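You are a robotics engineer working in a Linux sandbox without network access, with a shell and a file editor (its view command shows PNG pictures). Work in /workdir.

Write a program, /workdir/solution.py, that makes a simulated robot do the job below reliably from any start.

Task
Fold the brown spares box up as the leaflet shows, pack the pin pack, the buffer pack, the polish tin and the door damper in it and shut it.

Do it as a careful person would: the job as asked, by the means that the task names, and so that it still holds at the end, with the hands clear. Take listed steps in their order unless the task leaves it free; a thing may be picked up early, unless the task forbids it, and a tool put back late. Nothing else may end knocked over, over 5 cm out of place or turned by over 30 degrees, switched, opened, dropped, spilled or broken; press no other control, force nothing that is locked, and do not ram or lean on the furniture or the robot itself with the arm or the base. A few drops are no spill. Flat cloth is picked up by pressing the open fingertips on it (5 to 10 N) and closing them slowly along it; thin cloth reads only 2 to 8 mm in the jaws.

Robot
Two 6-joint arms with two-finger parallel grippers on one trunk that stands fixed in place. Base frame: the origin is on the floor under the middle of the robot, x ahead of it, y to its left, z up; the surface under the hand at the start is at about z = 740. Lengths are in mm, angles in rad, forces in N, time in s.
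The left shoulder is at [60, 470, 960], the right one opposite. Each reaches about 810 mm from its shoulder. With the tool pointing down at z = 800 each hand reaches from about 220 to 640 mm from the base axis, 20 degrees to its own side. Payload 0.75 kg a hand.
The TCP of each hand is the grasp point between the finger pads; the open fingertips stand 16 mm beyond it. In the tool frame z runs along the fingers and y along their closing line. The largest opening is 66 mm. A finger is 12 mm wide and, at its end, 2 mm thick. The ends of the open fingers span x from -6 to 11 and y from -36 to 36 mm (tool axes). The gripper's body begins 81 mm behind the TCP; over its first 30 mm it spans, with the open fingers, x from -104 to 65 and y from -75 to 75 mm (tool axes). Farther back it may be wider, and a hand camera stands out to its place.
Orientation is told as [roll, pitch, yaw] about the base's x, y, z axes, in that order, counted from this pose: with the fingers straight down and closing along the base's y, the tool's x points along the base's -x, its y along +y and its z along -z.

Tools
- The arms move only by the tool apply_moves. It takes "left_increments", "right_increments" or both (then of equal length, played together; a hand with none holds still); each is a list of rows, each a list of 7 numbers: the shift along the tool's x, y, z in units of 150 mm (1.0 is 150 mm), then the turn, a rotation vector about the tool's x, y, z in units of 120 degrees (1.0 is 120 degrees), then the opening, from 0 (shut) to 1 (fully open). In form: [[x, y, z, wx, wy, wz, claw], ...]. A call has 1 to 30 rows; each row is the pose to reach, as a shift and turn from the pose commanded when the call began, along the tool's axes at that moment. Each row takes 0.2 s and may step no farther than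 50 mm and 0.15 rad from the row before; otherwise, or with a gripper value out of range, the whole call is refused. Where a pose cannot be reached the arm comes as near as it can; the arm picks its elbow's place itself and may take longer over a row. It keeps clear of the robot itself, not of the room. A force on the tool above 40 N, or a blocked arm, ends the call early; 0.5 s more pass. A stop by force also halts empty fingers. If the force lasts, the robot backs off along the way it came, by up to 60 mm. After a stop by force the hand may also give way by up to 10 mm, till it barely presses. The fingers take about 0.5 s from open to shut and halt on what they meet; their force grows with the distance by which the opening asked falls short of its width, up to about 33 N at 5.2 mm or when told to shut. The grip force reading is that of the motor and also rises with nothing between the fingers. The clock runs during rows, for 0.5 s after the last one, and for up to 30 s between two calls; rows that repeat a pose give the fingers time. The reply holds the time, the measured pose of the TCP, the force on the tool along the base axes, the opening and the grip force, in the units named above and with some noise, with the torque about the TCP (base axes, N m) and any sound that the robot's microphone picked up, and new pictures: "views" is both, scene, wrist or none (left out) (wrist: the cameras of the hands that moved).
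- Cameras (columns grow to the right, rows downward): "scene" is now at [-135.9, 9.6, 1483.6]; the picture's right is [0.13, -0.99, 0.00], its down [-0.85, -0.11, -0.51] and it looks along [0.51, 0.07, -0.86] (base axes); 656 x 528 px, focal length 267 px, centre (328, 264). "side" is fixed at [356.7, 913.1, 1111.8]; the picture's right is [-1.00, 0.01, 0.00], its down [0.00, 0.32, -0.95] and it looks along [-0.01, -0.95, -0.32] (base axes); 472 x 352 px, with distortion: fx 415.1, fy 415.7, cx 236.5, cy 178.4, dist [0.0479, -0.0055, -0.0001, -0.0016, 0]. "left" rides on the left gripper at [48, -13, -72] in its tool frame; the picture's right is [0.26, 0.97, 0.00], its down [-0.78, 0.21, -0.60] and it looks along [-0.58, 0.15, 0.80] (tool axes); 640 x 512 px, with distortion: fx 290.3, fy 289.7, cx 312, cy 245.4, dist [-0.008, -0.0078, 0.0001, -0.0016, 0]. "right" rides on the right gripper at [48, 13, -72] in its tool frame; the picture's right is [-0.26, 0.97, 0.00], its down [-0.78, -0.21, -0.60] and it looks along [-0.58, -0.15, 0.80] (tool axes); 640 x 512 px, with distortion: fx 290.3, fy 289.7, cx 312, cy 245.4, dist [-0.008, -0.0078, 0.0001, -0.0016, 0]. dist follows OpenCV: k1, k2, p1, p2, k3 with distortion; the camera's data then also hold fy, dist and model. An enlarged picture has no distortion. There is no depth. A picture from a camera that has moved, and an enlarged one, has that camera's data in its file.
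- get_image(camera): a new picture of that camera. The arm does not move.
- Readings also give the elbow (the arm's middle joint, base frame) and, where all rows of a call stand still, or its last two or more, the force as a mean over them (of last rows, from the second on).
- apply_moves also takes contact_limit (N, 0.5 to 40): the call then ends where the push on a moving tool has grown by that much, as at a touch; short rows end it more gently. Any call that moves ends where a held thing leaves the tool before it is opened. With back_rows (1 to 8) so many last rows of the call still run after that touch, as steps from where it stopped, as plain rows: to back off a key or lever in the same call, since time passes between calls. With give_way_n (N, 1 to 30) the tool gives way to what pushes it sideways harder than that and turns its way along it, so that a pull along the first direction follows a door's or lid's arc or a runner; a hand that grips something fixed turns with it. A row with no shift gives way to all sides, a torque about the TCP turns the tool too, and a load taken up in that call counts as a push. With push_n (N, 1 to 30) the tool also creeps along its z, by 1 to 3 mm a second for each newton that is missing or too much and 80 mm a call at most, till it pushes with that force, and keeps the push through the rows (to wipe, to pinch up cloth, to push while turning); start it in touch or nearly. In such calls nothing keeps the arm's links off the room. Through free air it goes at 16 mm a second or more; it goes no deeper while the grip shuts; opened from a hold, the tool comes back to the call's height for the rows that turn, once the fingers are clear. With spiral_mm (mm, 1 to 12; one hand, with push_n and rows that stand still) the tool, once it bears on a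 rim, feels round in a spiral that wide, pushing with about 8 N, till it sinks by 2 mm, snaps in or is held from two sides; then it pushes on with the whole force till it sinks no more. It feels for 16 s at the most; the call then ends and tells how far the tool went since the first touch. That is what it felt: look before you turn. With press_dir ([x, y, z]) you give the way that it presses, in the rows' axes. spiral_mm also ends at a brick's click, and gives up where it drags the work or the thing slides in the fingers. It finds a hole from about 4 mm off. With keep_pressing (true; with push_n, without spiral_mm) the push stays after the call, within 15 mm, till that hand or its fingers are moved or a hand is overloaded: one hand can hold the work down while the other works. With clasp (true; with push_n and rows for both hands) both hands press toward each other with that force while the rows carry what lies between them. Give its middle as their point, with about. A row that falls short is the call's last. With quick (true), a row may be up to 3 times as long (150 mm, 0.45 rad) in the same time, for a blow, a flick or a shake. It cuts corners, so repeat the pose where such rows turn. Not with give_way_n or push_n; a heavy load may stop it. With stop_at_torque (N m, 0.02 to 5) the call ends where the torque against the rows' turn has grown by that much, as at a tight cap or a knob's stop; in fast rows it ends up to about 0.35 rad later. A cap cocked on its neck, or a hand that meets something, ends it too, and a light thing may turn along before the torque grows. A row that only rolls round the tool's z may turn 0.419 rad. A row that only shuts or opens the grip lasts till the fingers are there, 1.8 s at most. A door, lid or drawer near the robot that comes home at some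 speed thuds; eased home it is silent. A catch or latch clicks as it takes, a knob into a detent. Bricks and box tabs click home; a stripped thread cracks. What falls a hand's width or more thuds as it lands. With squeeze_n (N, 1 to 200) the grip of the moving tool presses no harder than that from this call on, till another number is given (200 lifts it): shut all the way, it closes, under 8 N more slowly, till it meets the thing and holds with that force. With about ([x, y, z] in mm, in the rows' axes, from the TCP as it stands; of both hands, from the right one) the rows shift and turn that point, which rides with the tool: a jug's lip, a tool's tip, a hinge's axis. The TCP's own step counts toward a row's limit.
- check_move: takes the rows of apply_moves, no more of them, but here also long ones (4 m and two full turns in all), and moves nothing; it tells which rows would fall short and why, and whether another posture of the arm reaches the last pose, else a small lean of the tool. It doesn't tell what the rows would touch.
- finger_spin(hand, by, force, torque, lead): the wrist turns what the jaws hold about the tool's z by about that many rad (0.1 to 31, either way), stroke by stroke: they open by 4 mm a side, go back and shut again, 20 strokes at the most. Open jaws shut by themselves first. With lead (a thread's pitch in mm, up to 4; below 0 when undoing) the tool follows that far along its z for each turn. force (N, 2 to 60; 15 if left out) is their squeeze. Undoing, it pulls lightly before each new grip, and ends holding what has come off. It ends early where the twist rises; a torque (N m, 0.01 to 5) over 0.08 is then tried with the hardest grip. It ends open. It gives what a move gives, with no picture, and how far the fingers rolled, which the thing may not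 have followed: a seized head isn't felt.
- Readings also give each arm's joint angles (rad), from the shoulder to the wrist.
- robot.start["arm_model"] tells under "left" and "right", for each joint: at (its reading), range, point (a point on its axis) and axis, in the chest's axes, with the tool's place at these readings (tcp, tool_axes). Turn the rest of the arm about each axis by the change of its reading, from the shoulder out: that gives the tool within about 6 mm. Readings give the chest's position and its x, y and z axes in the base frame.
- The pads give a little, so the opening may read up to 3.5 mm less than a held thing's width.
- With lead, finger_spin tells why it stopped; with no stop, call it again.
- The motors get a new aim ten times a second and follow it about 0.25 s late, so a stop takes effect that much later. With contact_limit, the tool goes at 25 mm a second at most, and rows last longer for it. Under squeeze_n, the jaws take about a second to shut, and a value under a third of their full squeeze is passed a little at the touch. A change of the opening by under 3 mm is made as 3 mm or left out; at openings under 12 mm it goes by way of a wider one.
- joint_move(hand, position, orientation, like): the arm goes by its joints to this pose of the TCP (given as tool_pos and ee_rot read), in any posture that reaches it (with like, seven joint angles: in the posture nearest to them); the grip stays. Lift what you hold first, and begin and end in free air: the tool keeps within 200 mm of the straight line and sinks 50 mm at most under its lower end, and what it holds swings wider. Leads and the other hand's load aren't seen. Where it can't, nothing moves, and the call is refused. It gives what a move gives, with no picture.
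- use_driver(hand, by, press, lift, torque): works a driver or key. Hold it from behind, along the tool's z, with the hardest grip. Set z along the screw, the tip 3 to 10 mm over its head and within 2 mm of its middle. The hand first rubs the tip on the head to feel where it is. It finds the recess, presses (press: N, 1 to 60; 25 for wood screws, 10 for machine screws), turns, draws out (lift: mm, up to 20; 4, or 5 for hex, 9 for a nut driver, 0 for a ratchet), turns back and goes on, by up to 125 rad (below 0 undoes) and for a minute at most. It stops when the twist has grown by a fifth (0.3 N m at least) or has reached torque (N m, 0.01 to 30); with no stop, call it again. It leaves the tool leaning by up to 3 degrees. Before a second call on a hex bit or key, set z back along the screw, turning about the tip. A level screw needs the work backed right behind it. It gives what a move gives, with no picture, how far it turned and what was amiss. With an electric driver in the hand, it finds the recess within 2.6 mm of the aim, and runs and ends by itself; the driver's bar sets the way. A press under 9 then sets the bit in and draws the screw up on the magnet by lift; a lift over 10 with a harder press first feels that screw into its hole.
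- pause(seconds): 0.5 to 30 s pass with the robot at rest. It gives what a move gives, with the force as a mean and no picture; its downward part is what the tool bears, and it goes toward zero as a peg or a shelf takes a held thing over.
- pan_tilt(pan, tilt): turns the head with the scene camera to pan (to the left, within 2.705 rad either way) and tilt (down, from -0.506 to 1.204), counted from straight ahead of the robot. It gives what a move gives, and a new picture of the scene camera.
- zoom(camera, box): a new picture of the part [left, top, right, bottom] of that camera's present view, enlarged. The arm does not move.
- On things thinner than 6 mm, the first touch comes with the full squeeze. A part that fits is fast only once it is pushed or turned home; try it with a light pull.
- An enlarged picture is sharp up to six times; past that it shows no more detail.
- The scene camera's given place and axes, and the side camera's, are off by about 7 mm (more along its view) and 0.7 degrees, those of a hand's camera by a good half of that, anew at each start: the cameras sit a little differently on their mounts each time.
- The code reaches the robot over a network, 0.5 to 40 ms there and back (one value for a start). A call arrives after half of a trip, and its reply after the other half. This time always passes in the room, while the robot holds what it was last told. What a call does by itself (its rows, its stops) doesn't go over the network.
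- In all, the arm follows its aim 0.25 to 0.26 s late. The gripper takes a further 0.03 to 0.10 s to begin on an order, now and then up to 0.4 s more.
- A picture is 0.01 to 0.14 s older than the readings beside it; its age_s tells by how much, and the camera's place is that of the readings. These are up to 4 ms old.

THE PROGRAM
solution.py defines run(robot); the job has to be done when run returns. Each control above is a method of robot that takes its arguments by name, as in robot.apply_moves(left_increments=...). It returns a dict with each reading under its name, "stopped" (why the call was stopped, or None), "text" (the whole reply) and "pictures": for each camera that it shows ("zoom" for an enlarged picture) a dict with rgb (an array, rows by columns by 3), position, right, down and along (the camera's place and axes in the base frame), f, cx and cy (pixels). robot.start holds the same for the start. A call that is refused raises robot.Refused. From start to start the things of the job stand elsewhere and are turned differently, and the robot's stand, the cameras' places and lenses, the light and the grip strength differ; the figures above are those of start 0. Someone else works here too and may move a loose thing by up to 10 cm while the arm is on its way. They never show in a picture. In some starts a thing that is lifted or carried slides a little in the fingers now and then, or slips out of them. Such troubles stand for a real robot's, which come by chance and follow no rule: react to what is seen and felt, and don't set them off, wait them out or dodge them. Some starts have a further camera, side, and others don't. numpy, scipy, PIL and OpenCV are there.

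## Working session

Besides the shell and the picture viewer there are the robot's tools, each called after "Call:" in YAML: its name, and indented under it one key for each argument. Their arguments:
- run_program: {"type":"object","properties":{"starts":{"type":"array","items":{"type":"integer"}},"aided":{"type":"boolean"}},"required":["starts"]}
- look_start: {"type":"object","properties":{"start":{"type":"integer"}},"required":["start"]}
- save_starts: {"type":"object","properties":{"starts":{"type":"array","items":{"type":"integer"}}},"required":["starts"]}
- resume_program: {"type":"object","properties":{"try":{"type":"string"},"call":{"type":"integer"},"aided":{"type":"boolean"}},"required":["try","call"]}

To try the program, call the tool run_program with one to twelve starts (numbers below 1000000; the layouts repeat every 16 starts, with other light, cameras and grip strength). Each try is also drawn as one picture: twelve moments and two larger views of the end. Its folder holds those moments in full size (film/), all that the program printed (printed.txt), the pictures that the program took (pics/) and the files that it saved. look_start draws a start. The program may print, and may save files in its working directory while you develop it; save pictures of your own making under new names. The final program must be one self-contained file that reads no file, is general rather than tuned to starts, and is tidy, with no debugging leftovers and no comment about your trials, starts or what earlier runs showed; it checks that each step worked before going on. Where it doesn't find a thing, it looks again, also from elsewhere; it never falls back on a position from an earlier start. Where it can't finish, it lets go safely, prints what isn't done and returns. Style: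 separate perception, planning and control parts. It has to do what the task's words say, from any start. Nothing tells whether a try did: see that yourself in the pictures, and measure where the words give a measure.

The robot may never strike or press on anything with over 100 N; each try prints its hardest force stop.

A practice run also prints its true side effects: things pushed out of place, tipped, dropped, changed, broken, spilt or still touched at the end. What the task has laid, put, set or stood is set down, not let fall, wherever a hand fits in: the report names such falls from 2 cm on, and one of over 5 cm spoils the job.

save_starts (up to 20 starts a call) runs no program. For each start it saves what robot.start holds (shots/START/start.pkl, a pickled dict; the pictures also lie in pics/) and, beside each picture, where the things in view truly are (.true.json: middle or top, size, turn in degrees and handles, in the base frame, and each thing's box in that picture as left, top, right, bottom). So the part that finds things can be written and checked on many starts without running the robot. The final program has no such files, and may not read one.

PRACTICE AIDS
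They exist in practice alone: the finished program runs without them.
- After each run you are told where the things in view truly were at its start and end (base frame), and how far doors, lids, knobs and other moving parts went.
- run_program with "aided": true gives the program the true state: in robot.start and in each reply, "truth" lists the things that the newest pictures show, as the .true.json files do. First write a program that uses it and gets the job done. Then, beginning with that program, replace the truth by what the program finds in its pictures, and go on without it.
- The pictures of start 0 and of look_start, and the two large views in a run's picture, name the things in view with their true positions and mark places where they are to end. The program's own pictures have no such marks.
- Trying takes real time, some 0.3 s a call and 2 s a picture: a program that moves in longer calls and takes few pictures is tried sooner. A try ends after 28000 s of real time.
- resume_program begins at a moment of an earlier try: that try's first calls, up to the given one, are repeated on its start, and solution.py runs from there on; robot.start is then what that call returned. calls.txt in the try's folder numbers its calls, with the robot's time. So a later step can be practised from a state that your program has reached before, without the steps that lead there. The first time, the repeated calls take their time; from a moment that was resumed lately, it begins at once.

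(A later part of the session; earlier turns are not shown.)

Call:
run_program:
  starts: [0,1,2,6,9,10,12,13]
  aided: true

```text
start 0: the program ran to its end; ended at 1189 s after 724 calls; force stops 0; side effects: none; picture: runs/071_start0/film.png
truly, at the start (base frame, mm): brown spares box middle [424.0, -42.0, 741.0], turned -151.0 degrees; pin pack middle [620.0, 323.0, 750.0], turned -163.0 degrees; brown spares box inside top [425.0, -44.0, 743.0], turned -151.0 degrees; buffer pack middle [471.0, 300.0, 749.0], turned -161.0 degrees; polish tin middle [359.0, 349.0, 749.0], turned -180.0 degrees; door damper middle [298.0, 216.0, 748.0], turned -108.0 degrees; brown spares box right front ear middle [265.0, -7.0, 741.0], turned to -0.0 degrees (shut 90.0, open 0.0); brown spares box front wall middle [373.0, 52.0, 741.0], turned to -0.0 degrees (shut 90.0, open 0.0); brown spares box wall top middle [359.0, 77.0, 741.0], turned to -0.0 degrees (shut 90.0, open 0.0); brown spares box right side middle [317.0, -101.0, 741.0], turned to 0.0 degrees (shut 90.0, open 0.0); brown spares box inner wall middle [345.0, 102.0, 741.0], turned to -0.0 degrees (shut 90.0, open 0.0); brown spares box right back ear middle [368.0, -195.0, 741.0], turned to 0.0 degrees (shut 90.0, open 0.0); brown spares box left front ear middle [480.0, 111.0, 741.0], turned to -0.0 degrees (shut 90.0, open 0.0); brown spares box back wall middle [476.0, -136.0, 741.0], turned to -0.0 degrees (shut 90.0, open 0.0); brown spares box left side middle [531.0, 16.0, 741.0], turned to 0.0 degrees (shut 90.0, open 0.0); brown spares box left back ear middle [582.0, -77.0, 741.0], turned to 0.0 degrees (shut 90.0, open 0.0)
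truly, at the end (base frame, mm): brown spares box middle [384.0, 51.0, 741.0], turned -179.0 degrees; pin pack middle [422.0, 69.0, 753.0], turned -91.0 degrees; brown spares box inside top [384.0, 49.0, 743.0], turned -179.0 degrees; buffer pack middle [348.0, 70.0, 752.0], turned -90.0 degrees; polish tin middle [421.0, 13.0, 752.0], turned 104.0 degrees; door damper middle [342.0, 15.0, 751.0], turned 179.0 degrees; brown spares box wall top middle [383.0, 130.0, 793.0], turned to 83.9 degrees (shut 90.0, open 0.0); brown spares box front wall middle [383.0, 133.0, 767.0], turned to 89.5 degrees (shut 90.0, open 0.0); brown spares box right front ear middle [316.0, 129.0, 767.0], turned to 89.6 degrees (shut 90.0, open 0.0); brown spares box inner wall middle [383.0, 126.0, 768.0], turned to 95.2 degrees (shut 90.0, open 0.0); brown spares box lid flap middle [383.0, 121.0, 766.0], turned to 85.4 degrees (shut 90.0, open 0.0); brown spares box left front ear middle [450.0, 130.0, 767.0], turned to 89.6 degrees (shut 90.0, open 0.0)
truly, parts that move: brown spares box right front ear turns from 90 (shut) to 0 (open) degrees: -0 at the start, -66.2 to 149.3 on the way, 89.6 at the end; brown spares box front wall turns from 90 (shut) to 0 (open) degrees: -0 at the start, -0 to 90.5 on the way, 89.5 at the end; brown spares box wall top turns from 90 (shut) to 0 (open) degrees: -0 at the start, -0.1 to 97.9 on the way, 83.9 at the end; brown spares box right side turns from 90 (shut) to 0 (open) degrees: 0 at the start, 0 to 157.1 on the way, 90 at the end; brown spares box inner wall turns from 90 (shut) to 0 (open) degrees: -0 at the start, -1.5 to 109.6 on the way, 95.2 at the end; brown spares box right back ear turns from 90 (shut) to 0 (open) degrees: 0 at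 the start, -66.1 to 156.7 on the way, 89.5 at the end; brown spares box left front ear turns from 90 (shut) to 0 (open) degrees: -0 at the start, -70.7 to 144.4 on the way, 89.6 at the end; brown spares box back wall turns from 90 (shut) to 0 (open) degrees: -0 at the start, -0.5 to 90.5 on the way, 87.7 at the end
END call 720 t 1189 FW 90 top 84 IW 95 fl 85 nfe 90 ffe 90 | pol(-35,37,11) pin(-36,-18,13) buf(37,-20,11) doo(43,34,10)

start 1: the program ran to its end; ended at 3387 s after 2662 calls; force stops 0; side effects: sp pins was dropped, not set down; pin pack was let fall 5 cm into its place; picture: runs/071_start1/film.png
truly, at the start (base frame, mm): brown spares box middle [428.0, -180.0, 741.0], turned 144.0 degrees; pin pack middle [264.0, 53.0, 750.0], turned 93.0 degrees; brown spares box inside top [427.0, -182.0, 743.0], turned 144.0 degrees; buffer pack middle [455.0, 206.0, 749.0], turned -80.0 degrees; polish tin middle [558.0, 123.0, 749.0], turned 39.0 degrees; door damper middle [317.0, 166.0, 748.0], turned -116.0 degrees; brown spares box right side middle [330.0, -108.0, 741.0], turned to 0.0 degrees (shut 90.0, open 0.0); brown spares box back wall middle [365.0, -267.0, 741.0], turned to -0.0 degrees (shut 90.0, open 0.0); brown spares box right back ear middle [267.0, -195.0, 741.0], turned to 0.0 degrees (shut 90.0, open 0.0); brown spares box front wall middle [492.0, -94.0, 741.0], turned to -0.0 degrees (shut 90.0, open 0.0); brown spares box right front ear middle [393.0, -22.0, 741.0], turned to -0.0 degrees (shut 90.0, open 0.0); brown spares box wall top middle [509.0, -70.0, 741.0], turned to -0.0 degrees (shut 90.0, open 0.0); brown spares box left side middle [527.0, -252.0, 741.0], turned to 0.0 degrees (shut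 90.0, open 0.0); brown spares box inner wall middle [525.0, -48.0, 741.0], turned to -0.0 degrees (shut 90.0, open 0.0); brown spares box left back ear middle [464.0, -339.0, 741.0], turned to 0.0 degrees (shut 90.0, open 0.0); brown spares box lid middle [305.0, -350.0, 741.0], turned to 0.0 degrees (shut 90.0, open 0.0)
truly, at the end (base frame, mm): brown spares box middle [356.0, 42.0, 741.0], turned 180.0 degrees; pin pack middle [371.0, 166.0, 771.0], turned -81.0 degrees; brown spares box inside top [356.0, 41.0, 743.0], turned 180.0 degrees; buffer pack middle [455.0, 206.0, 749.0], turned -80.0 degrees; polish tin middle [394.0, -2.0, 752.0], turned -18.0 degrees; door damper middle [371.0, 216.0, 748.0], turned -39.0 degrees; brown spares box lid flap middle [355.0, -213.0, 884.0], turned to 1.4 degrees (shut 90.0, open 0.0); brown spares box lid middle [356.0, -140.0, 819.0], turned to 11.0 degrees (shut 90.0, open 0.0); brown spares box right lid wing middle [244.0, -142.0, 821.0], turned to 0.1 degrees (shut 90.0, open 0.0); brown spares box left lid wing middle [467.0, -143.0, 821.0], turned to 0.1 degrees (shut 90.0, open 0.0); brown spares box wall top middle [357.0, 121.0, 793.0], turned to 84.0 degrees (shut 90.0, open 0.0); brown spares box front wall middle [357.0, 124.0, 767.0], turned to 89.5 degrees (shut 90.0, open 0.0); brown spares box right front ear middle [290.0, 121.0, 767.0], turned to 89.6 degrees (shut 90.0, open 0.0); brown spares box inner wall middle [357.0, 117.0, 768.0], turned to 95.2 degrees (shut 90.0, open 0.0); brown spares box left front ear middle [424.0, 120.0, 767.0], turned to 89.6 degrees (shut 90.0, open 0.0)
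truly, parts that move: brown spares box right side turns from 90 (shut) to 0 (open) degrees: 0 at the start, 0 to 155.8 on the way, 90 at the end; brown spares box back wall turns from 90 (shut) to 0 (open) degrees: -0 at the start, -0.2 to 83.3 on the way, 30.7 at the end; brown spares box right back ear turns from 90 (shut) to 0 (open) degrees: 0 at the start, -61.9 to 157.2 on the way, 91.4 at the end; brown spares box front wall turns from 90 (shut) to 0 (open) degrees: -0 at the start, -0 to 90.5 on the way, 89.5 at the end; brown spares box right front ear turns from 90 (shut) to 0 (open) degrees: -0 at the start, -61.9 to 146.7 on the way, 89.6 at the end; brown spares box wall top turns from 90 (shut) to 0 (open) degrees: -0 at the start, -0.1 to 98.3 on the way, 84 at the end; brown spares box left side turns from 90 (shut) to 0 (open) degrees: 0 at the start, 0 to 157.8 on the way, 90 at the end; brown spares box inner wall turns from 90 (shut) to 0 (open) degrees: -0 at the start, -1.6 to 108.7 on the way, 95.2 at the end
1428
   #2023 TROUBLE the pin pack has moved @ carry:1428
   #2039 TROUBLE the pin pack has moved @ carry:1428
   #2041 TROUBLE the box could not be brought within reach @ pack_one:1708 bring:1370
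   #2063 TROUBLE the pin pack has moved @ carry:1428
   #2079 TROUBLE the pin pack has moved @ carry:1428
   #2095 TROUBLE the pin pack has moved @ carry:1428
   #2111 TROUBLE the pin pack has moved @ carry:1428
   #2127 TROUBLE the pin pack has moved @ carry:1428
   #2143 TROUBLE the pin pack has moved @ carry:1428
   #2159 TROUBLE the pin pack has moved @ carry:1428
   #2175 TROUBLE the pin pack has moved @ carry:1428
   #2191 TROUBLE the pin pack has moved @ carry:1428
   #2193 TROUBLE the box could not be brought within reach @ pack_one:1708 bring:1370
   #2215 TROUBLE the pin pack has moved @ carry:1428
   #2231 TROUBLE the pin pack has moved @ carry:1428
   #2247 TROUBLE the pin pack has moved @ carry:1428
   #2263 TROUBLE the pin pack has moved @ carry:1428
   #2279 TROUBLE the pin pack has moved @ carry:1428
   #2295 TROUBLE the pin pack has moved @ carry:1428
   #2311 TROUBLE the pin pack has moved @ carry:1428
   #2327 TROUBLE the pin pack has moved @ carry:1428
   #2343 TROUBLE the pin pack has moved @ carry:1428
   #2345 TROUBLE the box could not be brought within reach @ pack_one:1708 bring:1370
   #2367 TROUBLE the pin pack has moved @ carry:1428
   #2383 TROUBLE the pin pack has moved @ carry:1428
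   #2399 TROUBLE the pin pack has moved @ carry:1428
   #2415 TROUBLE the pin pack has moved @ carry:1428
   #2431 TROUBLE the pin pack has moved @ carry:1428
   #2447 TROUBLE the pin pack has moved @ carry:1428
   #2463 TROUBLE the pin pack has moved @ carry:1428
   #2479 TROUBLE the pin pack has moved @ carry:1428
   #2495 TROUBLE the pin pack has moved @ carry:1428
   #2497 TROUBLE the box could not be brought within reach @ pack_one:1708 bring:1370
   #2519 TROUBLE the pin pack has moved @ carry:1428
   #2535 TROUBLE the pin pack has moved @ carry:1428
   #2551 TROUBLE the pin pack has moved @ carry:1428
   #2567 TROUBLE the pin pack has moved @ carry:1428
   #2583 TROUBLE the pin pack has moved @ carry:1428
   #2599 TROUBLE the pin pack has moved @ carry:1428
   #2615 TROUBLE the pin pack has moved @ carry:1428
   #2631 TROUBLE the pin pack has moved @ carry:1428
   #2647 TROUBLE the pin pack has moved @ carry:1428
   #2649 TROUBLE the box could not be brought within reach @ pack_one:1708 bring:1370
FAILED 5 the box could not be brought within reach

start 2: the program ran to its end; ended at 1159 s after 718 calls; force stops 0; side effects: none; picture: runs/071_start2/film.png
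truly, at the start (base frame, mm): brown spares box middle [350.0, -142.0, 741.0], turned 154.0 degrees; pin pack middle [330.0, 299.0, 750.0], turned -95.0 degrees; brown spares box inside top [349.0, -143.0, 743.0], turned 154.0 degrees; buffer pack middle [385.0, 211.0, 749.0], turned 172.0 degrees; polish tin middle [567.0, 201.0, 749.0], turned -142.0 degrees; door damper middle [501.0, 111.0, 748.0], turned -82.0 degrees; brown spares box right front ear middle [288.0, 9.0, 741.0], turned to -0.0 degrees (shut 90.0, open 0.0); brown spares box right side middle [240.0, -88.0, 741.0], turned to 0.0 degrees (shut 90.0, open 0.0); brown spares box front wall middle [397.0, -45.0, 741.0], turned to -0.0 degrees (shut 90.0, open 0.0); brown spares box wall top middle [410.0, -19.0, 741.0], turned to -0.0 degrees (shut 90.0, open 0.0); brown spares box inner wall middle [422.0, 6.0, 741.0], turned to -0.0 degrees (shut 90.0, open 0.0); brown spares box right back ear middle [193.0, -184.0, 741.0], turned to 0.0 degrees (shut 90.0, open 0.0); brown spares box back wall middle [302.0, -238.0, 741.0], turned to -0.0 degrees (shut 90.0, open 0.0); brown spares box left front ear middle [507.0, -99.0, 741.0], turned to -0.0 degrees (shut 90.0, open 0.0); brown spares box left side middle [459.0, -196.0, 741.0], turned to 0.0 degrees (shut 90.0, open 0.0); brown spares box right lid wing middle [155.0, -283.0, 741.0], turned to 0.0 degrees (shut 90.0, open 0.0)
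truly, at the end (base frame, mm): brown spares box middle [385.0, 51.0, 741.0], turned 180.0 degrees; pin pack middle [423.0, 70.0, 753.0], turned -92.0 degrees; brown spares box inside top [385.0, 50.0, 743.0], turned 180.0 degrees; buffer pack middle [348.0, 76.0, 752.0], turned 89.0 degrees; polish tin middle [424.0, 5.0, 752.0], turned 158.0 degrees; door damper middle [362.0, 14.0, 751.0], turned -1.0 degrees; brown spares box wall top middle [386.0, 130.0, 793.0], turned to 82.9 degrees (shut 90.0, open 0.0); brown spares box right front ear middle [318.0, 130.0, 767.0], turned to 89.6 degrees (shut 90.0, open 0.0); brown spares box front wall middle [386.0, 133.0, 767.0], turned to 89.5 degrees (shut 90.0, open 0.0); brown spares box inner wall middle [386.0, 126.0, 768.0], turned to 96.2 degrees (shut 90.0, open 0.0); brown spares box lid flap middle [386.0, 122.0, 767.0], turned to 85.7 degrees (shut 90.0, open 0.0); brown spares box left front ear middle [453.0, 129.0, 767.0], turned to 89.6 degrees (shut 90.0, open 0.0)
truly, parts that move: brown spares box right front ear turns from 90 (shut) to 0 (open) degrees: -0 at the start, -68.4 to 149.5 on the way, 89.6 at the end; brown spares box right side turns from 90 (shut) to 0 (open) degrees: 0 at the start, 0 to 157.8 on the way, 90 at the end; brown spares box front wall turns from 90 (shut) to 0 (open) degrees: -0 at the start, -0 to 90.6 on the way, 89.5 at the end; brown spares box wall top turns from 90 (shut) to 0 (open) degrees: -0 at the start, -0.1 to 97.5 on the way, 82.9 at the end; brown spares box inner wall turns from 90 (shut) to 0 (open) degrees: -0 at the start, -1.6 to 109.6 on the way, 96.2 at the end; brown spares box right back ear turns from 90 (shut) to 0 (open) degrees: 0 at the start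, -68.3 to 160.4 on the way, 89.7 at the end; brown spares box back wall turns from 90 (shut) to 0 (open) degrees: -0 at the start, -0.4 to 90.6 on the way, 87.7 at the end; brown spares box left front ear turns from 90 (shut) to 0 (open) degrees: -0 at the start, -56.6 to 144.6 on the way, 89.6 at the end
END call 714 t 1159 FW 90 top 83 IW 96 fl 86 nfe 90 ffe 90 | pol(-40,49,12) pin(-39,-15,13) buf(35,-21,11) doo(21,40,10)

start 6: the program ran to its end; ended at 456 s after 267 calls; force stops 0; side effects: none; picture: runs/071_start6/film.png
truly, at the start (base frame, mm): brown spares box middle [442.0, -177.0, 741.0], turned -175.0 degrees; pin pack middle [330.0, 127.0, 750.0], turned -34.0 degrees; brown spares box inside top [442.0, -179.0, 743.0], turned -175.0 degrees; buffer pack middle [370.0, 229.0, 749.0], turned -3.0 degrees; polish tin middle [556.0, 228.0, 749.0], turned -139.0 degrees; door damper middle [444.0, 97.0, 748.0], turned -21.0 degrees; brown spares box right side middle [320.0, -188.0, 741.0], turned to 0.0 degrees (shut 90.0, open 0.0); brown spares box right front ear middle [311.0, -80.0, 741.0], turned to -0.0 degrees (shut 90.0, open 0.0); brown spares box front wall middle [433.0, -70.0, 741.0], turned to -0.0 degrees (shut 90.0, open 0.0); brown spares box right back ear middle [330.0, -294.0, 741.0], turned to 0.0 degrees (shut 90.0, open 0.0); brown spares box wall top middle [431.0, -42.0, 741.0], turned to -0.0 degrees (shut 90.0, open 0.0); brown spares box inner wall middle [428.0, -13.0, 741.0], turned to -0.0 degrees (shut 90.0, open 0.0); brown spares box back wall middle [451.0, -284.0, 741.0], turned to -0.0 degrees (shut 90.0, open 0.0); brown spares box left side middle [564.0, -167.0, 741.0], turned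 to 0.0 degrees (shut 90.0, open 0.0); brown spares box left front ear middle [555.0, -60.0, 741.0], turned to -0.0 degrees (shut 90.0, open 0.0); brown spares box right lid wing middle [349.0, -398.0, 741.0], turned to 0.0 degrees (shut 90.0, open 0.0)
truly, at the end (base frame, mm): brown spares box middle [356.0, -76.0, 742.0], turned -180.0 degrees; pin pack middle [298.0, 302.0, 750.0], turned -35.0 degrees; brown spares box inside top [356.0, -78.0, 743.0], turned -180.0 degrees; buffer pack middle [370.0, 229.0, 749.0], turned -3.0 degrees; polish tin middle [556.0, 228.0, 749.0], turned -139.0 degrees; door damper middle [473.0, 212.0, 748.0], turned -34.0 degrees; brown spares box lid flap middle [358.0, -383.0, 742.0], turned to 0.0 degrees (shut 90.0, open 0.0); brown spares box lid middle [358.0, -285.0, 741.0], turned to 0.0 degrees (shut 90.0, open 0.0); brown spares box right lid wing middle [246.0, -289.0, 742.0], turned to 0.0 degrees (shut 90.0, open 0.0); brown spares box left lid wing middle [469.0, -288.0, 742.0], turned to 0.0 degrees (shut 90.0, open 0.0); brown spares box back wall middle [357.0, -183.0, 741.0], turned to -0.0 degrees (shut 90.0, open 0.0); brown spares box right back ear middle [235.0, -183.0, 742.0], turned to 0.0 degrees (shut 90.0, open 0.0); brown spares box left back ear middle [478.0, -182.0, 750.0], turned to 0.0 degrees (shut 90.0, open 0.0)
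truly, parts that move: brown spares box right side turns from 90 (shut) to 0 (open) degrees: 0 at the start, 0 to 0 on the way, 0 at the end; brown spares box right front ear turns from 90 (shut) to 0 (open) degrees: -0 at the start, -0 to -0 on the way, 0 at the end; brown spares box front wall turns from 90 (shut) to 0 (open) degrees: -0 at the start, -0 to -0 on the way, 0 at the end; brown spares box right back ear turns from 90 (shut) to 0 (open) degrees: 0 at the start, 0 to 0 on the way, 0 at the end; brown spares box wall top turns from 90 (shut) to 0 (open) degrees: -0 at the start, -0.1 to -0 on the way, -0.1 at the end; brown spares box inner wall turns from 90 (shut) to 0 (open) degrees: -0 at the start, -0 to 0.1 on the way, 0.1 at the end; brown spares box back wall turns from 90 (shut) to 0 (open) degrees: -0 at the start, -0 to -0 on the way, -0 at the end; brown spares box left side turns from 90 (shut) to 0 (open) degrees: 0 at the start, 0 to 19.4 on the way, 19.4 at the end
FAILED 1 it did not work

start 9: the program ran to its end; ended at 955 s after 596 calls; force stops 0; side effects: none; picture: runs/071_start9/film.png
truly, at the start (base frame, mm): brown spares box middle [332.0, -210.0, 741.0], turned 175.0 degrees; pin pack middle [388.0, 84.0, 750.0], turned 62.0 degrees; brown spares box inside top [332.0, -212.0, 743.0], turned 175.0 degrees; buffer pack middle [498.0, 112.0, 749.0], turned -82.0 degrees; polish tin middle [290.0, 58.0, 749.0], turned 53.0 degrees; door damper middle [589.0, 139.0, 748.0], turned -64.0 degrees; brown spares box left side middle [454.0, -220.0, 741.0], turned to 0.0 degrees (shut 90.0, open 0.0); brown spares box left back ear middle [445.0, -327.0, 741.0], turned to 0.0 degrees (shut 90.0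, open 0.0); brown spares box back wall middle [323.0, -317.0, 741.0], turned to -0.0 degrees (shut 90.0, open 0.0); brown spares box left front ear middle [462.0, -113.0, 741.0], turned to -0.0 degrees (shut 90.0, open 0.0); brown spares box front wall middle [341.0, -103.0, 741.0], turned to -0.0 degrees (shut 90.0, open 0.0); brown spares box left lid wing middle [426.0, -431.0, 741.0], turned to 0.0 degrees (shut 90.0, open 0.0); brown spares box lid middle [315.0, -419.0, 741.0], turned to 0.0 degrees (shut 90.0, open 0.0); brown spares box wall top middle [343.0, -75.0, 741.0], turned to -0.0 degrees (shut 90.0, open 0.0); brown spares box right side middle [210.0, -200.0, 741.0], turned to 0.0 degrees (shut 90.0, open 0.0); leaflet middle [660.0, -185.0, 873.0], turned -88.0 degrees
truly, at the end (base frame, mm): brown spares box middle [364.0, 44.0, 741.0], turned -180.0 degrees; pin pack middle [400.0, 63.0, 753.0], turned 90.0 degrees; brown spares box inside top [364.0, 42.0, 743.0], turned -180.0 degrees; buffer pack middle [495.0, 221.0, 749.0], turned -30.0 degrees; polish tin middle [398.0, 2.0, 752.0], turned 19.0 degrees; door damper middle [589.0, 139.0, 748.0], turned -64.0 degrees; brown spares box lid flap middle [365.0, -214.0, 881.0], turned to 1.4 degrees (shut 90.0, open 0.0); brown spares box lid middle [365.0, -140.0, 817.0], turned to 10.9 degrees (shut 90.0, open 0.0); brown spares box right lid wing middle [253.0, -143.0, 819.0], turned to 0.0 degrees (shut 90.0, open 0.0); brown spares box left lid wing middle [477.0, -142.0, 819.0], turned to 0.1 degrees (shut 90.0, open 0.0); brown spares box wall top middle [364.0, 122.0, 793.0], turned to 84.6 degrees (shut 90.0, open 0.0); brown spares box front wall middle [364.0, 125.0, 767.0],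 turned to 89.5 degrees (shut 90.0, open 0.0); brown spares box right front ear middle [297.0, 122.0, 767.0], turned to 89.6 degrees (shut 90.0, open 0.0); brown spares box inner wall middle [364.0, 118.0, 768.0], turned to 94.5 degrees (shut 90.0, open 0.0); brown spares box left front ear middle [431.0, 122.0, 767.0], turned to 89.6 degrees (shut 90.0, open 0.0)
truly, parts that move: brown spares box left side turns from 90 (shut) to 0 (open) degrees: 0 at the start, 0 to 152.1 on the way, 90.2 at the end; brown spares box left back ear turns from 90 (shut) to 0 (open) degrees: 0 at the start, -48.5 to 156.7 on the way, 91 at the end; brown spares box back wall turns from 90 (shut) to 0 (open) degrees: -0 at the start, -0.6 to 83.4 on the way, 29.9 at the end; brown spares box left front ear turns from 90 (shut) to 0 (open) degrees: -0 at the start, -48.6 to 146.5 on the way, 89.6 at the end; brown spares box front wall turns from 90 (shut) to 0 (open) degrees: -0 at the start, -0 to 90.5 on the way, 89.5 at the end; brown spares box left lid wing turns from 90 (shut) to 0 (open) degrees: 0 at the start, 0 to 0.1 on the way, 0.1 at the end; brown spares box lid turns from 90 (shut) to 0 (open) degrees: 0 at the start, 0 to 29.6 on the way, 10.9 at the end; brown spares box wall top turns from 90 (shut) to 0 (open) degrees: -0 at the start, -0.1 to 98.3 on the way, 84.6 at the end
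   #595 TROUBLE the box is not to be seen @ follow:635
FAILED 5 the box is not to be seen

start 10: the program ran to its end; ended at 917 s after 538 calls; force stops 2, the hardest at 46 N; side effects: none; picture: runs/071_start10/film.png
truly, at the start (base frame, mm): brown spares box middle [448.0, -102.0, 741.0], turned 157.0 degrees; pin pack middle [287.0, 77.0, 750.0], turned 81.0 degrees; brown spares box inside top [447.0, -103.0, 743.0], turned 157.0 degrees; buffer pack middle [431.0, 196.0, 749.0], turned 69.0 degrees; polish tin middle [577.0, 321.0, 749.0], turned 71.0 degrees; door damper middle [509.0, 244.0, 748.0], turned -96.0 degrees; brown spares box right side middle [335.0, -55.0, 741.0], turned to 0.0 degrees (shut 90.0, open 0.0); brown spares box right back ear middle [294.0, -154.0, 741.0], turned to 0.0 degrees (shut 90.0, open 0.0); brown spares box back wall middle [407.0, -201.0, 741.0], turned to -0.0 degrees (shut 90.0, open 0.0); brown spares box right front ear middle [377.0, 44.0, 741.0], turned to -0.0 degrees (shut 90.0, open 0.0); brown spares box right lid wing middle [263.0, -255.0, 741.0], turned to 0.0 degrees (shut 90.0, open 0.0); brown spares box front wall middle [489.0, -3.0, 741.0], turned to -0.0 degrees (shut 90.0, open 0.0); brown spares box lid middle [368.0, -295.0, 741.0], turned to 0.0 degrees (shut 90.0, open 0.0); brown spares box wall top middle [500.0, 24.0, 741.0], turned to -0.0 degrees (shut 90.0, open 0.0); brown spares box left side middle [561.0, -149.0, 741.0], turned to 0.0 degrees (shut 90.0, open 0.0); brown spares box left back ear middle [520.0, -247.0, 741.0], turned to 0.0 degrees (shut 90.0, open 0.0)
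truly, at the end (base frame, mm): brown spares box middle [423.0, -62.0, 741.0], turned 177.0 degrees; pin pack middle [296.0, 219.0, 750.0], turned 133.0 degrees; brown spares box inside top [423.0, -64.0, 743.0], turned 177.0 degrees; buffer pack middle [431.0, 196.0, 749.0], turned 69.0 degrees; polish tin middle [577.0, 321.0, 749.0], turned 71.0 degrees; door damper middle [509.0, 244.0, 748.0], turned -96.0 degrees; brown spares box lid flap middle [409.0, -369.0, 742.0], turned to 0.0 degrees (shut 90.0, open 0.0); brown spares box right lid wing middle [302.0, -269.0, 742.0], turned to 0.1 degrees (shut 90.0, open 0.0); brown spares box lid middle [413.0, -271.0, 742.0], turned to -0.1 degrees (shut 90.0, open 0.0); brown spares box left lid wing middle [525.0, -279.0, 742.0], turned to 0.1 degrees (shut 90.0, open 0.0); brown spares box back wall middle [418.0, -169.0, 742.0], turned to 0.0 degrees (shut 90.0, open 0.0); brown spares box right back ear middle [352.0, -137.0, 767.0], turned to 91.2 degrees (shut 90.0, open 0.0); brown spares box left back ear middle [487.0, -142.0, 767.0], turned to 92.1 degrees (shut 90.0, open 0.0)
truly, parts that move: brown spares box right side turns from 90 (shut) to 0 (open) degrees: 0 at the start, 0 to 157.2 on the way, 90.1 at the end; brown spares box right back ear turns from 90 (shut) to 0 (open) degrees: 0 at the start, -66.5 to 156.6 on the way, 91.2 at the end; brown spares box back wall turns from 90 (shut) to 0 (open) degrees: -0 at the start, -0.3 to 0.2 on the way, 0 at the end; brown spares box right front ear turns from 90 (shut) to 0 (open) degrees: -0 at the start, -66.5 to 150.3 on the way, 89.6 at the end; brown spares box right lid wing turns from 90 (shut) to 0 (open) degrees: 0 at the start, 0 to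 0.1 on the way, 0.1 at the end; brown spares box front wall turns from 90 (shut) to 0 (open) degrees: -0 at the start, -0 to 90.6 on the way, 89.7 at the end; brown spares box lid turns from 90 (shut) to 0 (open) degrees: 0 at the start, -0.1 to 0.2 on the way, -0.1 at the end; brown spares box wall top turns from 90 (shut) to 0 (open) degrees: -0 at the start, -0.1 to 98.3 on the way, 69.9 at the end
   #518 TROUBLE stopped in row 8 (left hand): the force on the tool passed its limit at 42 N (the readings @ roll_front_wall:1597
   #532 TROUBLE stopped in row 8 (left hand): the force on the tool passed its limit at 46 N (the readings @ roll_front_wall:1597
FAILED 3 stopped in row 8 (left hand): the force on the tool passed its limit at 46 N (the readings are from after the stop); the commanded pose is now the measured one

start 12: the program ran to its end; ended at 2262 s after 1803 calls; force stops 0; side effects: buffer pack was let fall 3 cm into its place; picture: runs/071_start12/film.png
truly, at the start (base frame, mm): brown spares box middle [315.0, -128.0, 741.0], turned -149.0 degrees; pin pack middle [407.0, 131.0, 750.0], turned -168.0 degrees; brown spares box inside top [316.0, -130.0, 743.0], turned -149.0 degrees; buffer pack middle [566.0, 53.0, 749.0], turned -7.0 degrees; polish tin middle [222.0, 198.0, 749.0], turned -74.0 degrees; door damper middle [309.0, 122.0, 748.0], turned -154.0 degrees; brown spares box left front ear middle [364.0, 27.0, 741.0], turned to -0.0 degrees (shut 90.0, open 0.0); brown spares box back wall middle [370.0, -220.0, 741.0], turned to -0.0 degrees (shut 90.0, open 0.0); brown spares box right side middle [210.0, -191.0, 741.0], turned to 0.0 degrees (shut 90.0, open 0.0); brown spares box inner wall middle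 [230.0, 13.0, 741.0], turned to -0.0 degrees (shut 90.0, open 0.0); brown spares box left side middle [419.0, -65.0, 741.0], turned to 0.0 degrees (shut 90.0, open 0.0); brown spares box wall top middle [244.0, -12.0, 741.0], turned to -0.0 degrees (shut 90.0, open 0.0); brown spares box front wall middle [259.0, -36.0, 741.0], turned to -0.0 degrees (shut 90.0, open 0.0); brown spares box right back ear middle [266.0, -283.0, 741.0], turned to 0.0 degrees (shut 90.0, open 0.0); brown spares box left back ear middle [475.0, -156.0, 741.0], turned to 0.0 degrees (shut 90.0, open 0.0); brown spares box right front ear middle [155.0, -99.0, 741.0], turned to -0.0 degrees (shut 90.0, open 0.0)
truly, at the end (base frame, mm): brown spares box middle [369.0, 39.0, 741.0], turned -179.0 degrees; pin pack middle [405.0, 56.0, 753.0], turned 90.0 degrees; brown spares box inside top [369.0, 37.0, 743.0], turned -179.0 degrees; buffer pack middle [385.0, 94.0, 788.0], turned -74.0 degrees; polish tin middle [405.0, -2.0, 752.0], turned 15.0 degrees; door damper middle [302.0, 238.0, 748.0], turned 137.0 degrees; brown spares box lid flap middle [372.0, -220.0, 879.0], turned to 1.4 degrees (shut 90.0, open 0.0); brown spares box lid middle [371.0, -146.0, 816.0], turned to 10.8 degrees (shut 90.0, open 0.0); brown spares box right lid wing middle [260.0, -150.0, 818.0], turned to 0.1 degrees (shut 90.0, open 0.0); brown spares box left lid wing middle [483.0, -147.0, 818.0], turned to 0.1 degrees (shut 90.0, open 0.0); brown spares box wall top middle [368.0, 117.0, 793.0], turned to 85.4 degrees (shut 90.0, open 0.0); brown spares box front wall middle [368.0, 121.0, 767.0], turned to 89.5 degrees (shut 90.0, open 0.0); brown spares box right front ear middle [301.0, 117.0,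 767.0], turned to 89.6 degrees (shut 90.0, open 0.0); brown spares box inner wall middle [368.0, 114.0, 768.0], turned to 93.8 degrees (shut 90.0, open 0.0); brown spares box left front ear middle [436.0, 118.0, 767.0], turned to 89.6 degrees (shut 90.0, open 0.0); leaflet middle [665.0, -223.0, 873.0], turned -77.0 degrees
truly, parts that move: brown spares box left front ear turns from 90 (shut) to 0 (open) degrees: -0 at the start, -56.5 to 146.9 on the way, 89.6 at the end; brown spares box back wall turns from 90 (shut) to 0 (open) degrees: -0 at the start, -0.1 to 83.3 on the way, 29.2 at the end; brown spares box right side turns from 90 (shut) to 0 (open) degrees: 0 at the start, 0 to 156.8 on the way, 90 at the end; brown spares box inner wall turns from 90 (shut) to 0 (open) degrees: -0 at the start, -1.5 to 109.6 on the way, 93.8 at the end; brown spares box left side turns from 90 (shut) to 0 (open) degrees: 0 at the start, 0 to 154.3 on the way, 90 at the end; brown spares box wall top turns from 90 (shut) to 0 (open) degrees: -0 at the start, -0.1 to 97.6 on the way, 85.4 at the end; brown spares box front wall turns from 90 (shut) to 0 (open) degrees: -0 at the start, -0 to 90.5 on the way, 89.5 at the end; brown spares box right back ear turns from 90 (shut) to 0 (open) degrees: 0 at the start, -65.1 to 158 on the way, 91.8 at the end
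28
   #1427 TROUBLE the box could not be brought within reach @ pack_one:1708 bring:1370
   #1438 TROUBLE the buffer pack has moved @ carry:1428
   #1448 TROUBLE the buffer pack has moved @ carry:1428
   #1458 TROUBLE the buffer pack has moved @ carry:1428
   #1468 TROUBLE the buffer pack has moved @ carry:1428
   #1478 TROUBLE the buffer pack has moved @ carry:1428
   #1488 TROUBLE the buffer pack has moved @ carry:1428
   #1498 TROUBLE the buffer pack has moved @ carry:1428
   #1508 TROUBLE the buffer pack has moved @ carry:1428
   #1518 TROUBLE the buffer pack has moved @ carry:1428
   #1520 TROUBLE the box could not be brought within reach @ pack_one:1708 bring:1370
   #1531 TROUBLE the buffer pack has moved @ carry:1428
   #1541 TROUBLE the buffer pack has moved @ carry:1428
   #1551 TROUBLE the buffer pack has moved @ carry:1428
   #1561 TROUBLE the buffer pack has moved @ carry:1428
   #1571 TROUBLE the buffer pack has moved @ carry:1428
   #1581 TROUBLE the buffer pack has moved @ carry:1428
   #1591 TROUBLE the buffer pack has moved @ carry:1428
   #1601 TROUBLE the buffer pack has moved @ carry:1428
   #1611 TROUBLE the buffer pack has moved @ carry:1428
   #1613 TROUBLE the box could not be brought within reach @ pack_one:1708 bring:1370
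   #1624 TROUBLE the buffer pack has moved @ carry:1428
   #1634 TROUBLE the buffer pack has moved @ carry:1428
   #1644 TROUBLE the buffer pack has moved @ carry:1428
   #1654 TROUBLE the buffer pack has moved @ carry:1428
   #1664 TROUBLE the buffer pack has moved @ carry:1428
   #1674 TROUBLE the buffer pack has moved @ carry:1428
   #1684 TROUBLE the buffer pack has moved @ carry:1428
   #1694 TROUBLE the buffer pack has moved @ carry:1428
   #1704 TROUBLE the buffer pack has moved @ carry:1428
   #1706 TROUBLE the box could not be brought within reach @ pack_one:1708 bring:1370
   #1717 TROUBLE the buffer pack has moved @ carry:1428
   #1727 TROUBLE the buffer pack has moved @ carry:1428
   #1737 TROUBLE the buffer pack has moved @ carry:1428
   #1747 TROUBLE the buffer pack has moved @ carry:1428
   #1757 TROUBLE the buffer pack has moved @ carry:1428
   #1767 TROUBLE the buffer pack has moved @ carry:1428
   #1777 TROUBLE the buffer pack has moved @ carry:1428
   #1787 TROUBLE the buffer pack has moved @ carry:1428
   #1797 TROUBLE the buffer pack has moved @ carry:1428
   #1799 TROUBLE the box could not be brought within reach @ pack_one:1708 bring:1370
FAILED 5 the box could not be brought within reach

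start 13: the program ran to its end; ended at 800 s after 497 calls; force stops 0; side effects: none; picture: runs/071_start13/film.png
truly, at the start (base frame, mm): brown spares box middle [437.0, -202.0, 741.0], turned -163.0 degrees; pin pack middle [584.0, 97.0, 750.0], turned -29.0 degrees; brown spares box inside top [437.0, -204.0, 743.0], turned -163.0 degrees; buffer pack middle [325.0, 53.0, 749.0], turned -166.0 degrees; polish tin middle [408.0, 277.0, 749.0], turned 101.0 degrees; door damper middle [499.0, 204.0, 748.0], turned -148.0 degrees; brown spares box right side middle [320.0, -237.0, 741.0], turned to 0.0 degrees (shut 90.0, open 0.0); brown spares box front wall middle [406.0, -99.0, 741.0], turned to -0.0 degrees (shut 90.0, open 0.0); brown spares box right front ear middle [289.0, -134.0, 741.0], turned to -0.0 degrees (shut 90.0, open 0.0); brown spares box wall top middle [398.0, -71.0, 741.0], turned to -0.0 degrees (shut 90.0, open 0.0); brown spares box inner wall middle [390.0, -44.0, 741.0], turned to -0.0 degrees (shut 90.0, open 0.0); brown spares box back wall middle [467.0, -305.0, 741.0], turned to -0.0 degrees (shut 90.0, open 0.0); brown spares box right back ear middle [350.0, -339.0, 741.0], turned to 0.0 degrees (shut 90.0, open 0.0); brown spares box left side middle [554.0, -167.0, 741.0], turned to 0.0 degrees (shut 90.0, open 0.0); brown spares box left front ear middle [523.0, -64.0, 741.0], turned to -0.0 degrees (shut 90.0, open 0.0); brown spares box left back ear middle [584.0, -270.0, 741.0], turned to 0.0 degrees (shut 90.0, open 0.0)
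truly, at the end (base frame, mm): brown spares box middle [364.0, 39.0, 741.0], turned 180.0 degrees; pin pack middle [584.0, 97.0, 750.0], turned -29.0 degrees; brown spares box inside top [364.0, 38.0, 743.0], turned 180.0 degrees; buffer pack middle [329.0, 215.0, 749.0], turned 137.0 degrees; polish tin middle [408.0, 277.0, 749.0], turned 101.0 degrees; door damper middle [499.0, 204.0, 748.0], turned -148.0 degrees; brown spares box lid flap middle [364.0, -221.0, 877.0], turned to 1.4 degrees (shut 90.0, open 0.0); brown spares box lid middle [364.0, -146.0, 815.0], turned to 10.5 degrees (shut 90.0, open 0.0); brown spares box right lid wing middle [252.0, -149.0, 817.0], turned to 0.1 degrees (shut 90.0, open 0.0); brown spares box left lid wing middle [476.0, -149.0, 817.0], turned to 0.2 degrees (shut 90.0, open 0.0); brown spares box wall top middle [364.0, 118.0, 793.0], turned to 85.1 degrees (shut 90.0, open 0.0); brown spares box front wall middle [364.0, 121.0, 767.0], turned to 89.5 degrees (shut 90.0, open 0.0); brown spares box right front ear middle [297.0, 118.0, 767.0], turned to 89.6 degrees (shut 90.0, open 0.0); brown spares box inner wall middle [364.0, 114.0, 768.0], turned to 94.1 degrees (shut 90.0, open 0.0); brown spares box left front ear middle [431.0, 118.0, 767.0], turned to 89.6 degrees (shut 90.0, open 0.0)
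truly, parts that move: brown spares box right side turns from 90 (shut) to 0 (open) degrees: 0 at the start, 0 to 156.2 on the way, 90 at the end; brown spares box front wall turns from 90 (shut) to 0 (open) degrees: -0 at the start, -0 to 90.5 on the way, 89.5 at the end; brown spares box right front ear turns from 90 (shut) to 0 (open) degrees: -0 at the start, -63.4 to 147.5 on the way, 89.6 at the end; brown spares box wall top turns from 90 (shut) to 0 (open) degrees: -0 at the start, -0.1 to 98.3 on the way, 85.1 at the end; brown spares box inner wall turns from 90 (shut) to 0 (open) degrees: -0 at the start, -1.5 to 109.1 on the way, 94.1 at the end; brown spares box back wall turns from 90 (shut) to 0 (open) degrees: -0 at the start, -0.3 to 82.4 on the way, 29 at the end; brown spares box right back ear turns from 90 (shut) to 0 (open) degrees: 0 at the start, -63.3 to 156.1 on the way, 90.8 at the end; brown spares box left side turns from 90 (shut) to 0 (open) degrees: 0 at the start, 0 to 155 on the way, 90 at the end
   #489 TROUBLE the box is not to be seen @ follow:635
   #496 TROUBLE the box is not to be seen @ follow:635
FAILED 5 the box is not to be seen
```

```bash
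cd /workdir; for s in 9 13; do echo == $s; grep -v "^  #" runs/071_start$s/log.txt | tail -12 | cut -c1-200; done; echo == 6; tail -22 runs/071_start6/log.txt | cut -c1-200
```

```text
== 9
   mark 445
   #484 heard: click, click
   #498 see (378,-59,179) err(0,-5,-1) nbe 90 fbe 92
   truth nbe 90 fbe 91 | pol(89,-278,8) pin(-2,-280,10) buf(-112,-281,9) doo(-207,-201,8)
STEP 4 fold the back wall up call 503 t 817
   #529 see (380,-61,179) err(0,-4,-1) BW 31 li 13 nbe 90 fbe 92
STEP 5 pack the things call 530 t 875
   #532 tow (380,-61,179)->(365,40)
   #546 carry l polish tin (294,215)->(400,-3) tilt 0 roll 0
   #569 carry l pin pack (387,214)->(401,59) tilt 0 roll 0
   #595 TROUBLE the box is not to be seen @ follow:635
FAILED 5 the box is not to be seen
== 13
   #385 see (395,-65,179) err(0,0,0) FW 32 top 21 ns 92 nbe 92 fs 92 ffe 93 fbe 92
   mark 386
   #421 heard: click, click
   #435 see (399,-61,179) err(0,0,-0) nbe 92 fbe 92
   truth nbe 91 fbe 92 | pol(-1,-338,9) pin(-181,-162,10) buf(75,-275,9) doo(-94,-267,8)
STEP 4 fold the back wall up call 440 t 714
   #469 see (399,-61,179) err(0,0,0) BW 31 li 12 nbe 92 fbe 92
STEP 5 pack the things call 470 t 776
   #472 tow (399,-61,179)->(365,40)
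   #489 TROUBLE the box is not to be seen @ follow:635
   #496 TROUBLE the box is not to be seen @ follow:635
FAILED 5 the box is not to be seen
== 6
   edge 230.0 depth [858, 590, 602, 614] (446,-177,185) err(4,0,0)
STEP 1 fold the sides up call 64 t 113
   mark 65 far
   #66 carry l pin pack (332,124)->(298,300) tilt 0 roll 0
   #87 carry l door damper (436,98)->(466,216) tilt 0 roll 0
   #106 drag (446,-177,185)->(350,-65)
      crease far side 131@7 169@7
   #156 see (367,-80,181) err(3,-1,0) fs 63 fbe -5/0
   mark 157 far
      crease far side 132@7 171@7
   #177 see (370,-84,182) err(3,-1,1) fs 63
   mark 178 far
   #179 drag (370,-84,182)->(350,-65)
      crease far side 132@7 169@7
   #217 see (354,-69,181) err(3,-1,1) fs 62 fbe 12/0
   mark 218 far
      crease far side 132@7 171@7
   #242 see (356,-73,181) err(2,-1,1) fs 62 fbe 12/0
   mark 243 far
      crease far side 130@7 169@7
   #266 see (359,-77,181) err(3,-1,1) fs 62 fbe 9/0
FAILED 1 it did not work
```

```bash
cd /workdir && echo == 10; sed -n '/STEP 3/,$p' runs/071_start10/log.txt | cut -c1-170 | head -60; echo == 0;  sed -n '/STEP 3/,/STEP 4/p' runs/071_start0/log.txt | cut -c1-170 | head -30
```

```text
== 10
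STEP 3 roll the front wall in call 418 t 696
   #451 see (416,-69,178) err(0,-1,-0) FW 39 top 10 ns 93 nbe 92 fs 91 ffe 94 fbe 93
   mark 452
  #462 roll_fron:1597 FW 39 top 9 IW 1 nfe 88 ffe 84 | l(0 -190 47) F(0 0 1) w30 | 418 -66 178
  #464 roll_fron:1599 FW 87 top 13 IW 3 nfe 90 ffe 89 | l(3 -108 81) F(4 -4 0) w61 | 418 -66 178
  #466 roll_fron:1605 FW 91 top 36 IW 13 nfe 90 ffe 91 | l(2 -77 70) F(3 -5 3) w57 | 418 -66 178
  #468 roll_inne:1632 FW 91 top 56 IW 13 nfe 90 ffe 93 | l(1 -64 54) F(0 -1 4) w54 | 418 -66 178
  #470 roll_inne:1632 FW 90 top 81 IW 12 nfe 90 ffe 94 | l(1 -62 41) F(3 -4 3) w54 | 418 -66 178
  #472 roll_inne:1632 FW 90 top 98 IW 14 nfe 90 ffe 93 | l(1 -65 31) F(4 -5 5) w51 | 418 -66 178
  #474 roll_inne:1632 FW 90 top 98 IW 32 nfe 90 ffe 92 | l(2 -68 19) F(3 -3 5) w49 | 418 -66 178
  #476 roll_inne:1632 FW 90 top 98 IW 46 nfe 90 ffe 91 | l(2 -72 13) F(5 -4 4) w42 | 418 -66 178
  #478 roll_inne:1632 FW 90 top 98 IW 56 nfe 90 ffe 90 | l(1 -75 8) F(6 -3 3) w36 | 418 -66 178
  #480 roll_inne:1632 FW 90 top 98 IW 59 nfe 90 ffe 90 | l(0 -74 4) F(5 -3 3) w33 | 418 -66 178
  #483 roll_inne:1637 FW 89 top 94 IW 67 nfe 90 ffe 90 | l(3 -73 5) F(-1 3 0) w25 | 418 -66 178
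  #485 roll_inne:1637 FW 89 top 87 IW 77 nfe 90 ffe 90 | l(3 -74 4) F(6 -4 2) w22 | 418 -66 178
  #487 roll_inne:1637 FW 90 top 70 IW 110 nfe 90 ffe 90 | l(1 -80 5) F(8 -9 8) w8 | 418 -66 178
  #489 roll_inne:1639 FW 90 top 71 IW 109 nfe 90 ffe 90 | l(1 -80 5) F(-2 3 5) w8 | 419 -66 178
  #492 roll_fron:1609 FW 90 top 70 IW 108 nfe 90 ffe 90 | l(0 -78 8) F(-1 0 -1) w66 | 419 -66 178
   #508 see (418,-68,178) err(0,-1,1) FW 90 top 87 IW 96 ns 93 nbe 92 fs 91 ffe 94 fbe 93
   mark 509
   #518 stopped in row 8 (left hand): the force on the tool passed its limit at 42 N (the readings are from after the stop); the commanded pose is now the measured one
   #518 TROUBLE stopped in row 8 (left hand): the force on the tool passed its limit at 42 N (the readings @ roll_front_wall:1597
   #523 see (420,-66,178) err(0,-1,1) FW 90 top 87 IW 96 ns 93 nbe 92 fs 91 ffe 94 fbe 93
   mark 524
   #532 stopped in row 8 (left hand): the force on the tool passed its limit at 46 N (the readings are from after the stop); the commanded pose is now the measured one
   #532 TROUBLE stopped in row 8 (left hand): the force on the tool passed its limit at 46 N (the readings @ roll_front_wall:1597
   #537 see (423,-63,178) err(0,-1,1) FW 90 top 84 IW 99 ns 93 nbe 92 fs 91 ffe 94 fbe 93
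FAILED 3 stopped in row 8 (left hand): the force on the tool passed its limit at 46 N (the readings are from after the stop); the commanded pose is now the measured one
== 0
STEP 3 roll the front wall in call 284 t 472
   #317 see (410,-69,180) err(0,-1,-0) FW 35 top 7 IW 9 ns 93 nbe 92 fs 94 ffe 93 fbe 93
   mark 318
  #327 roll_fron:1597 FW 35 top 14 IW 1 nfe 87 ffe 84 | l(0 -193 43) F(0 0 1) w30 | 413 -66 180
  #329 roll_fron:1599 FW 84 top 20 IW 4 nfe 89 ffe 89 | l(3 -107 82) F(2 -4 1) w60 | 413 -66 180
  #331 roll_fron:1605 FW 90 top 41 IW 12 nfe 90 ffe 90 | l(1 -76 69) F(2 -5 2) w57 | 413 -66 180
  #333 roll_inne:1632 FW 90 top 61 IW 12 nfe 90 ffe 91 | l(0 -63 53) F(0 -1 3) w54 | 413 -66 180
  #335 roll_inne:1632 FW 90 top 82 IW 12 nfe 90 ffe 90 | l(1 -64 42) F(1 -3 3) w54 | 413 -66 180
  #337 roll_inne:1632 FW 89 top 98 IW 17 nfe 90 ffe 90 | l(1 -67 31) F(3 -5 5) w51 | 413 -66 180
  #339 roll_inne:1632 FW 90 top 98 IW 36 nfe 90 ffe 90 | l(1 -69 21) F(4 -5 5) w48 | 413 -66 180
  #341 roll_inne:1632 FW 90 top 98 IW 51 nfe 90 ffe 90 | l(0 -73 13) F(3 -3 4) w41 | 413 -66 180
  #343 roll_inne:1632 FW 90 top 98 IW 60 nfe 90 ffe 90 | l(0 -75 8) F(4 -3 4) w36 | 413 -66 180
  #345 roll_inne:1632 FW 90 top 97 IW 61 nfe 90 ffe 90 | l(0 -74 5) F(5 -3 3) w33 | 413 -66 180
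  #347 roll_inne:1637 FW 89 top 91 IW 71 nfe 90 ffe 90 | l(1 -74 5) F(-4 6 1) w24 | 412 -65 181
  #349 roll_inne:1637 FW 89 top 78 IW 91 nfe 90 ffe 90 | l(1 -76 5) F(3 -6 3) w18 | 412 -65 181
  #351 roll_inne:1637 FW 90 top 70 IW 110 nfe 90 ffe 90 | l(0 -80 5) F(-3 3 0) w8 | 413 -66 180
  #353 roll_inne:1639 FW 90 top 76 IW 104 nfe 90 ffe 90 | l(0 -80 5) F(2 -4 0) w9 | 413 -66 180
  #356 roll_fron:1609 FW 90 top 78 IW 101 nfe 90 ffe 90 | l(0 -79 6) F(0 0 -1) w66 | 413 -66 180
   #362 heard: click, click
   #367 see (413,-67,180) err(0,-1,-0) nbe 92 fbe 93
   truth nbe 91 fbe 92 | pol(56,-416,9) pin(-204,-391,10) buf(-55,-367,9) doo(117,-282,7)
STEP 4 fold the back wall up call 372 t 606
```

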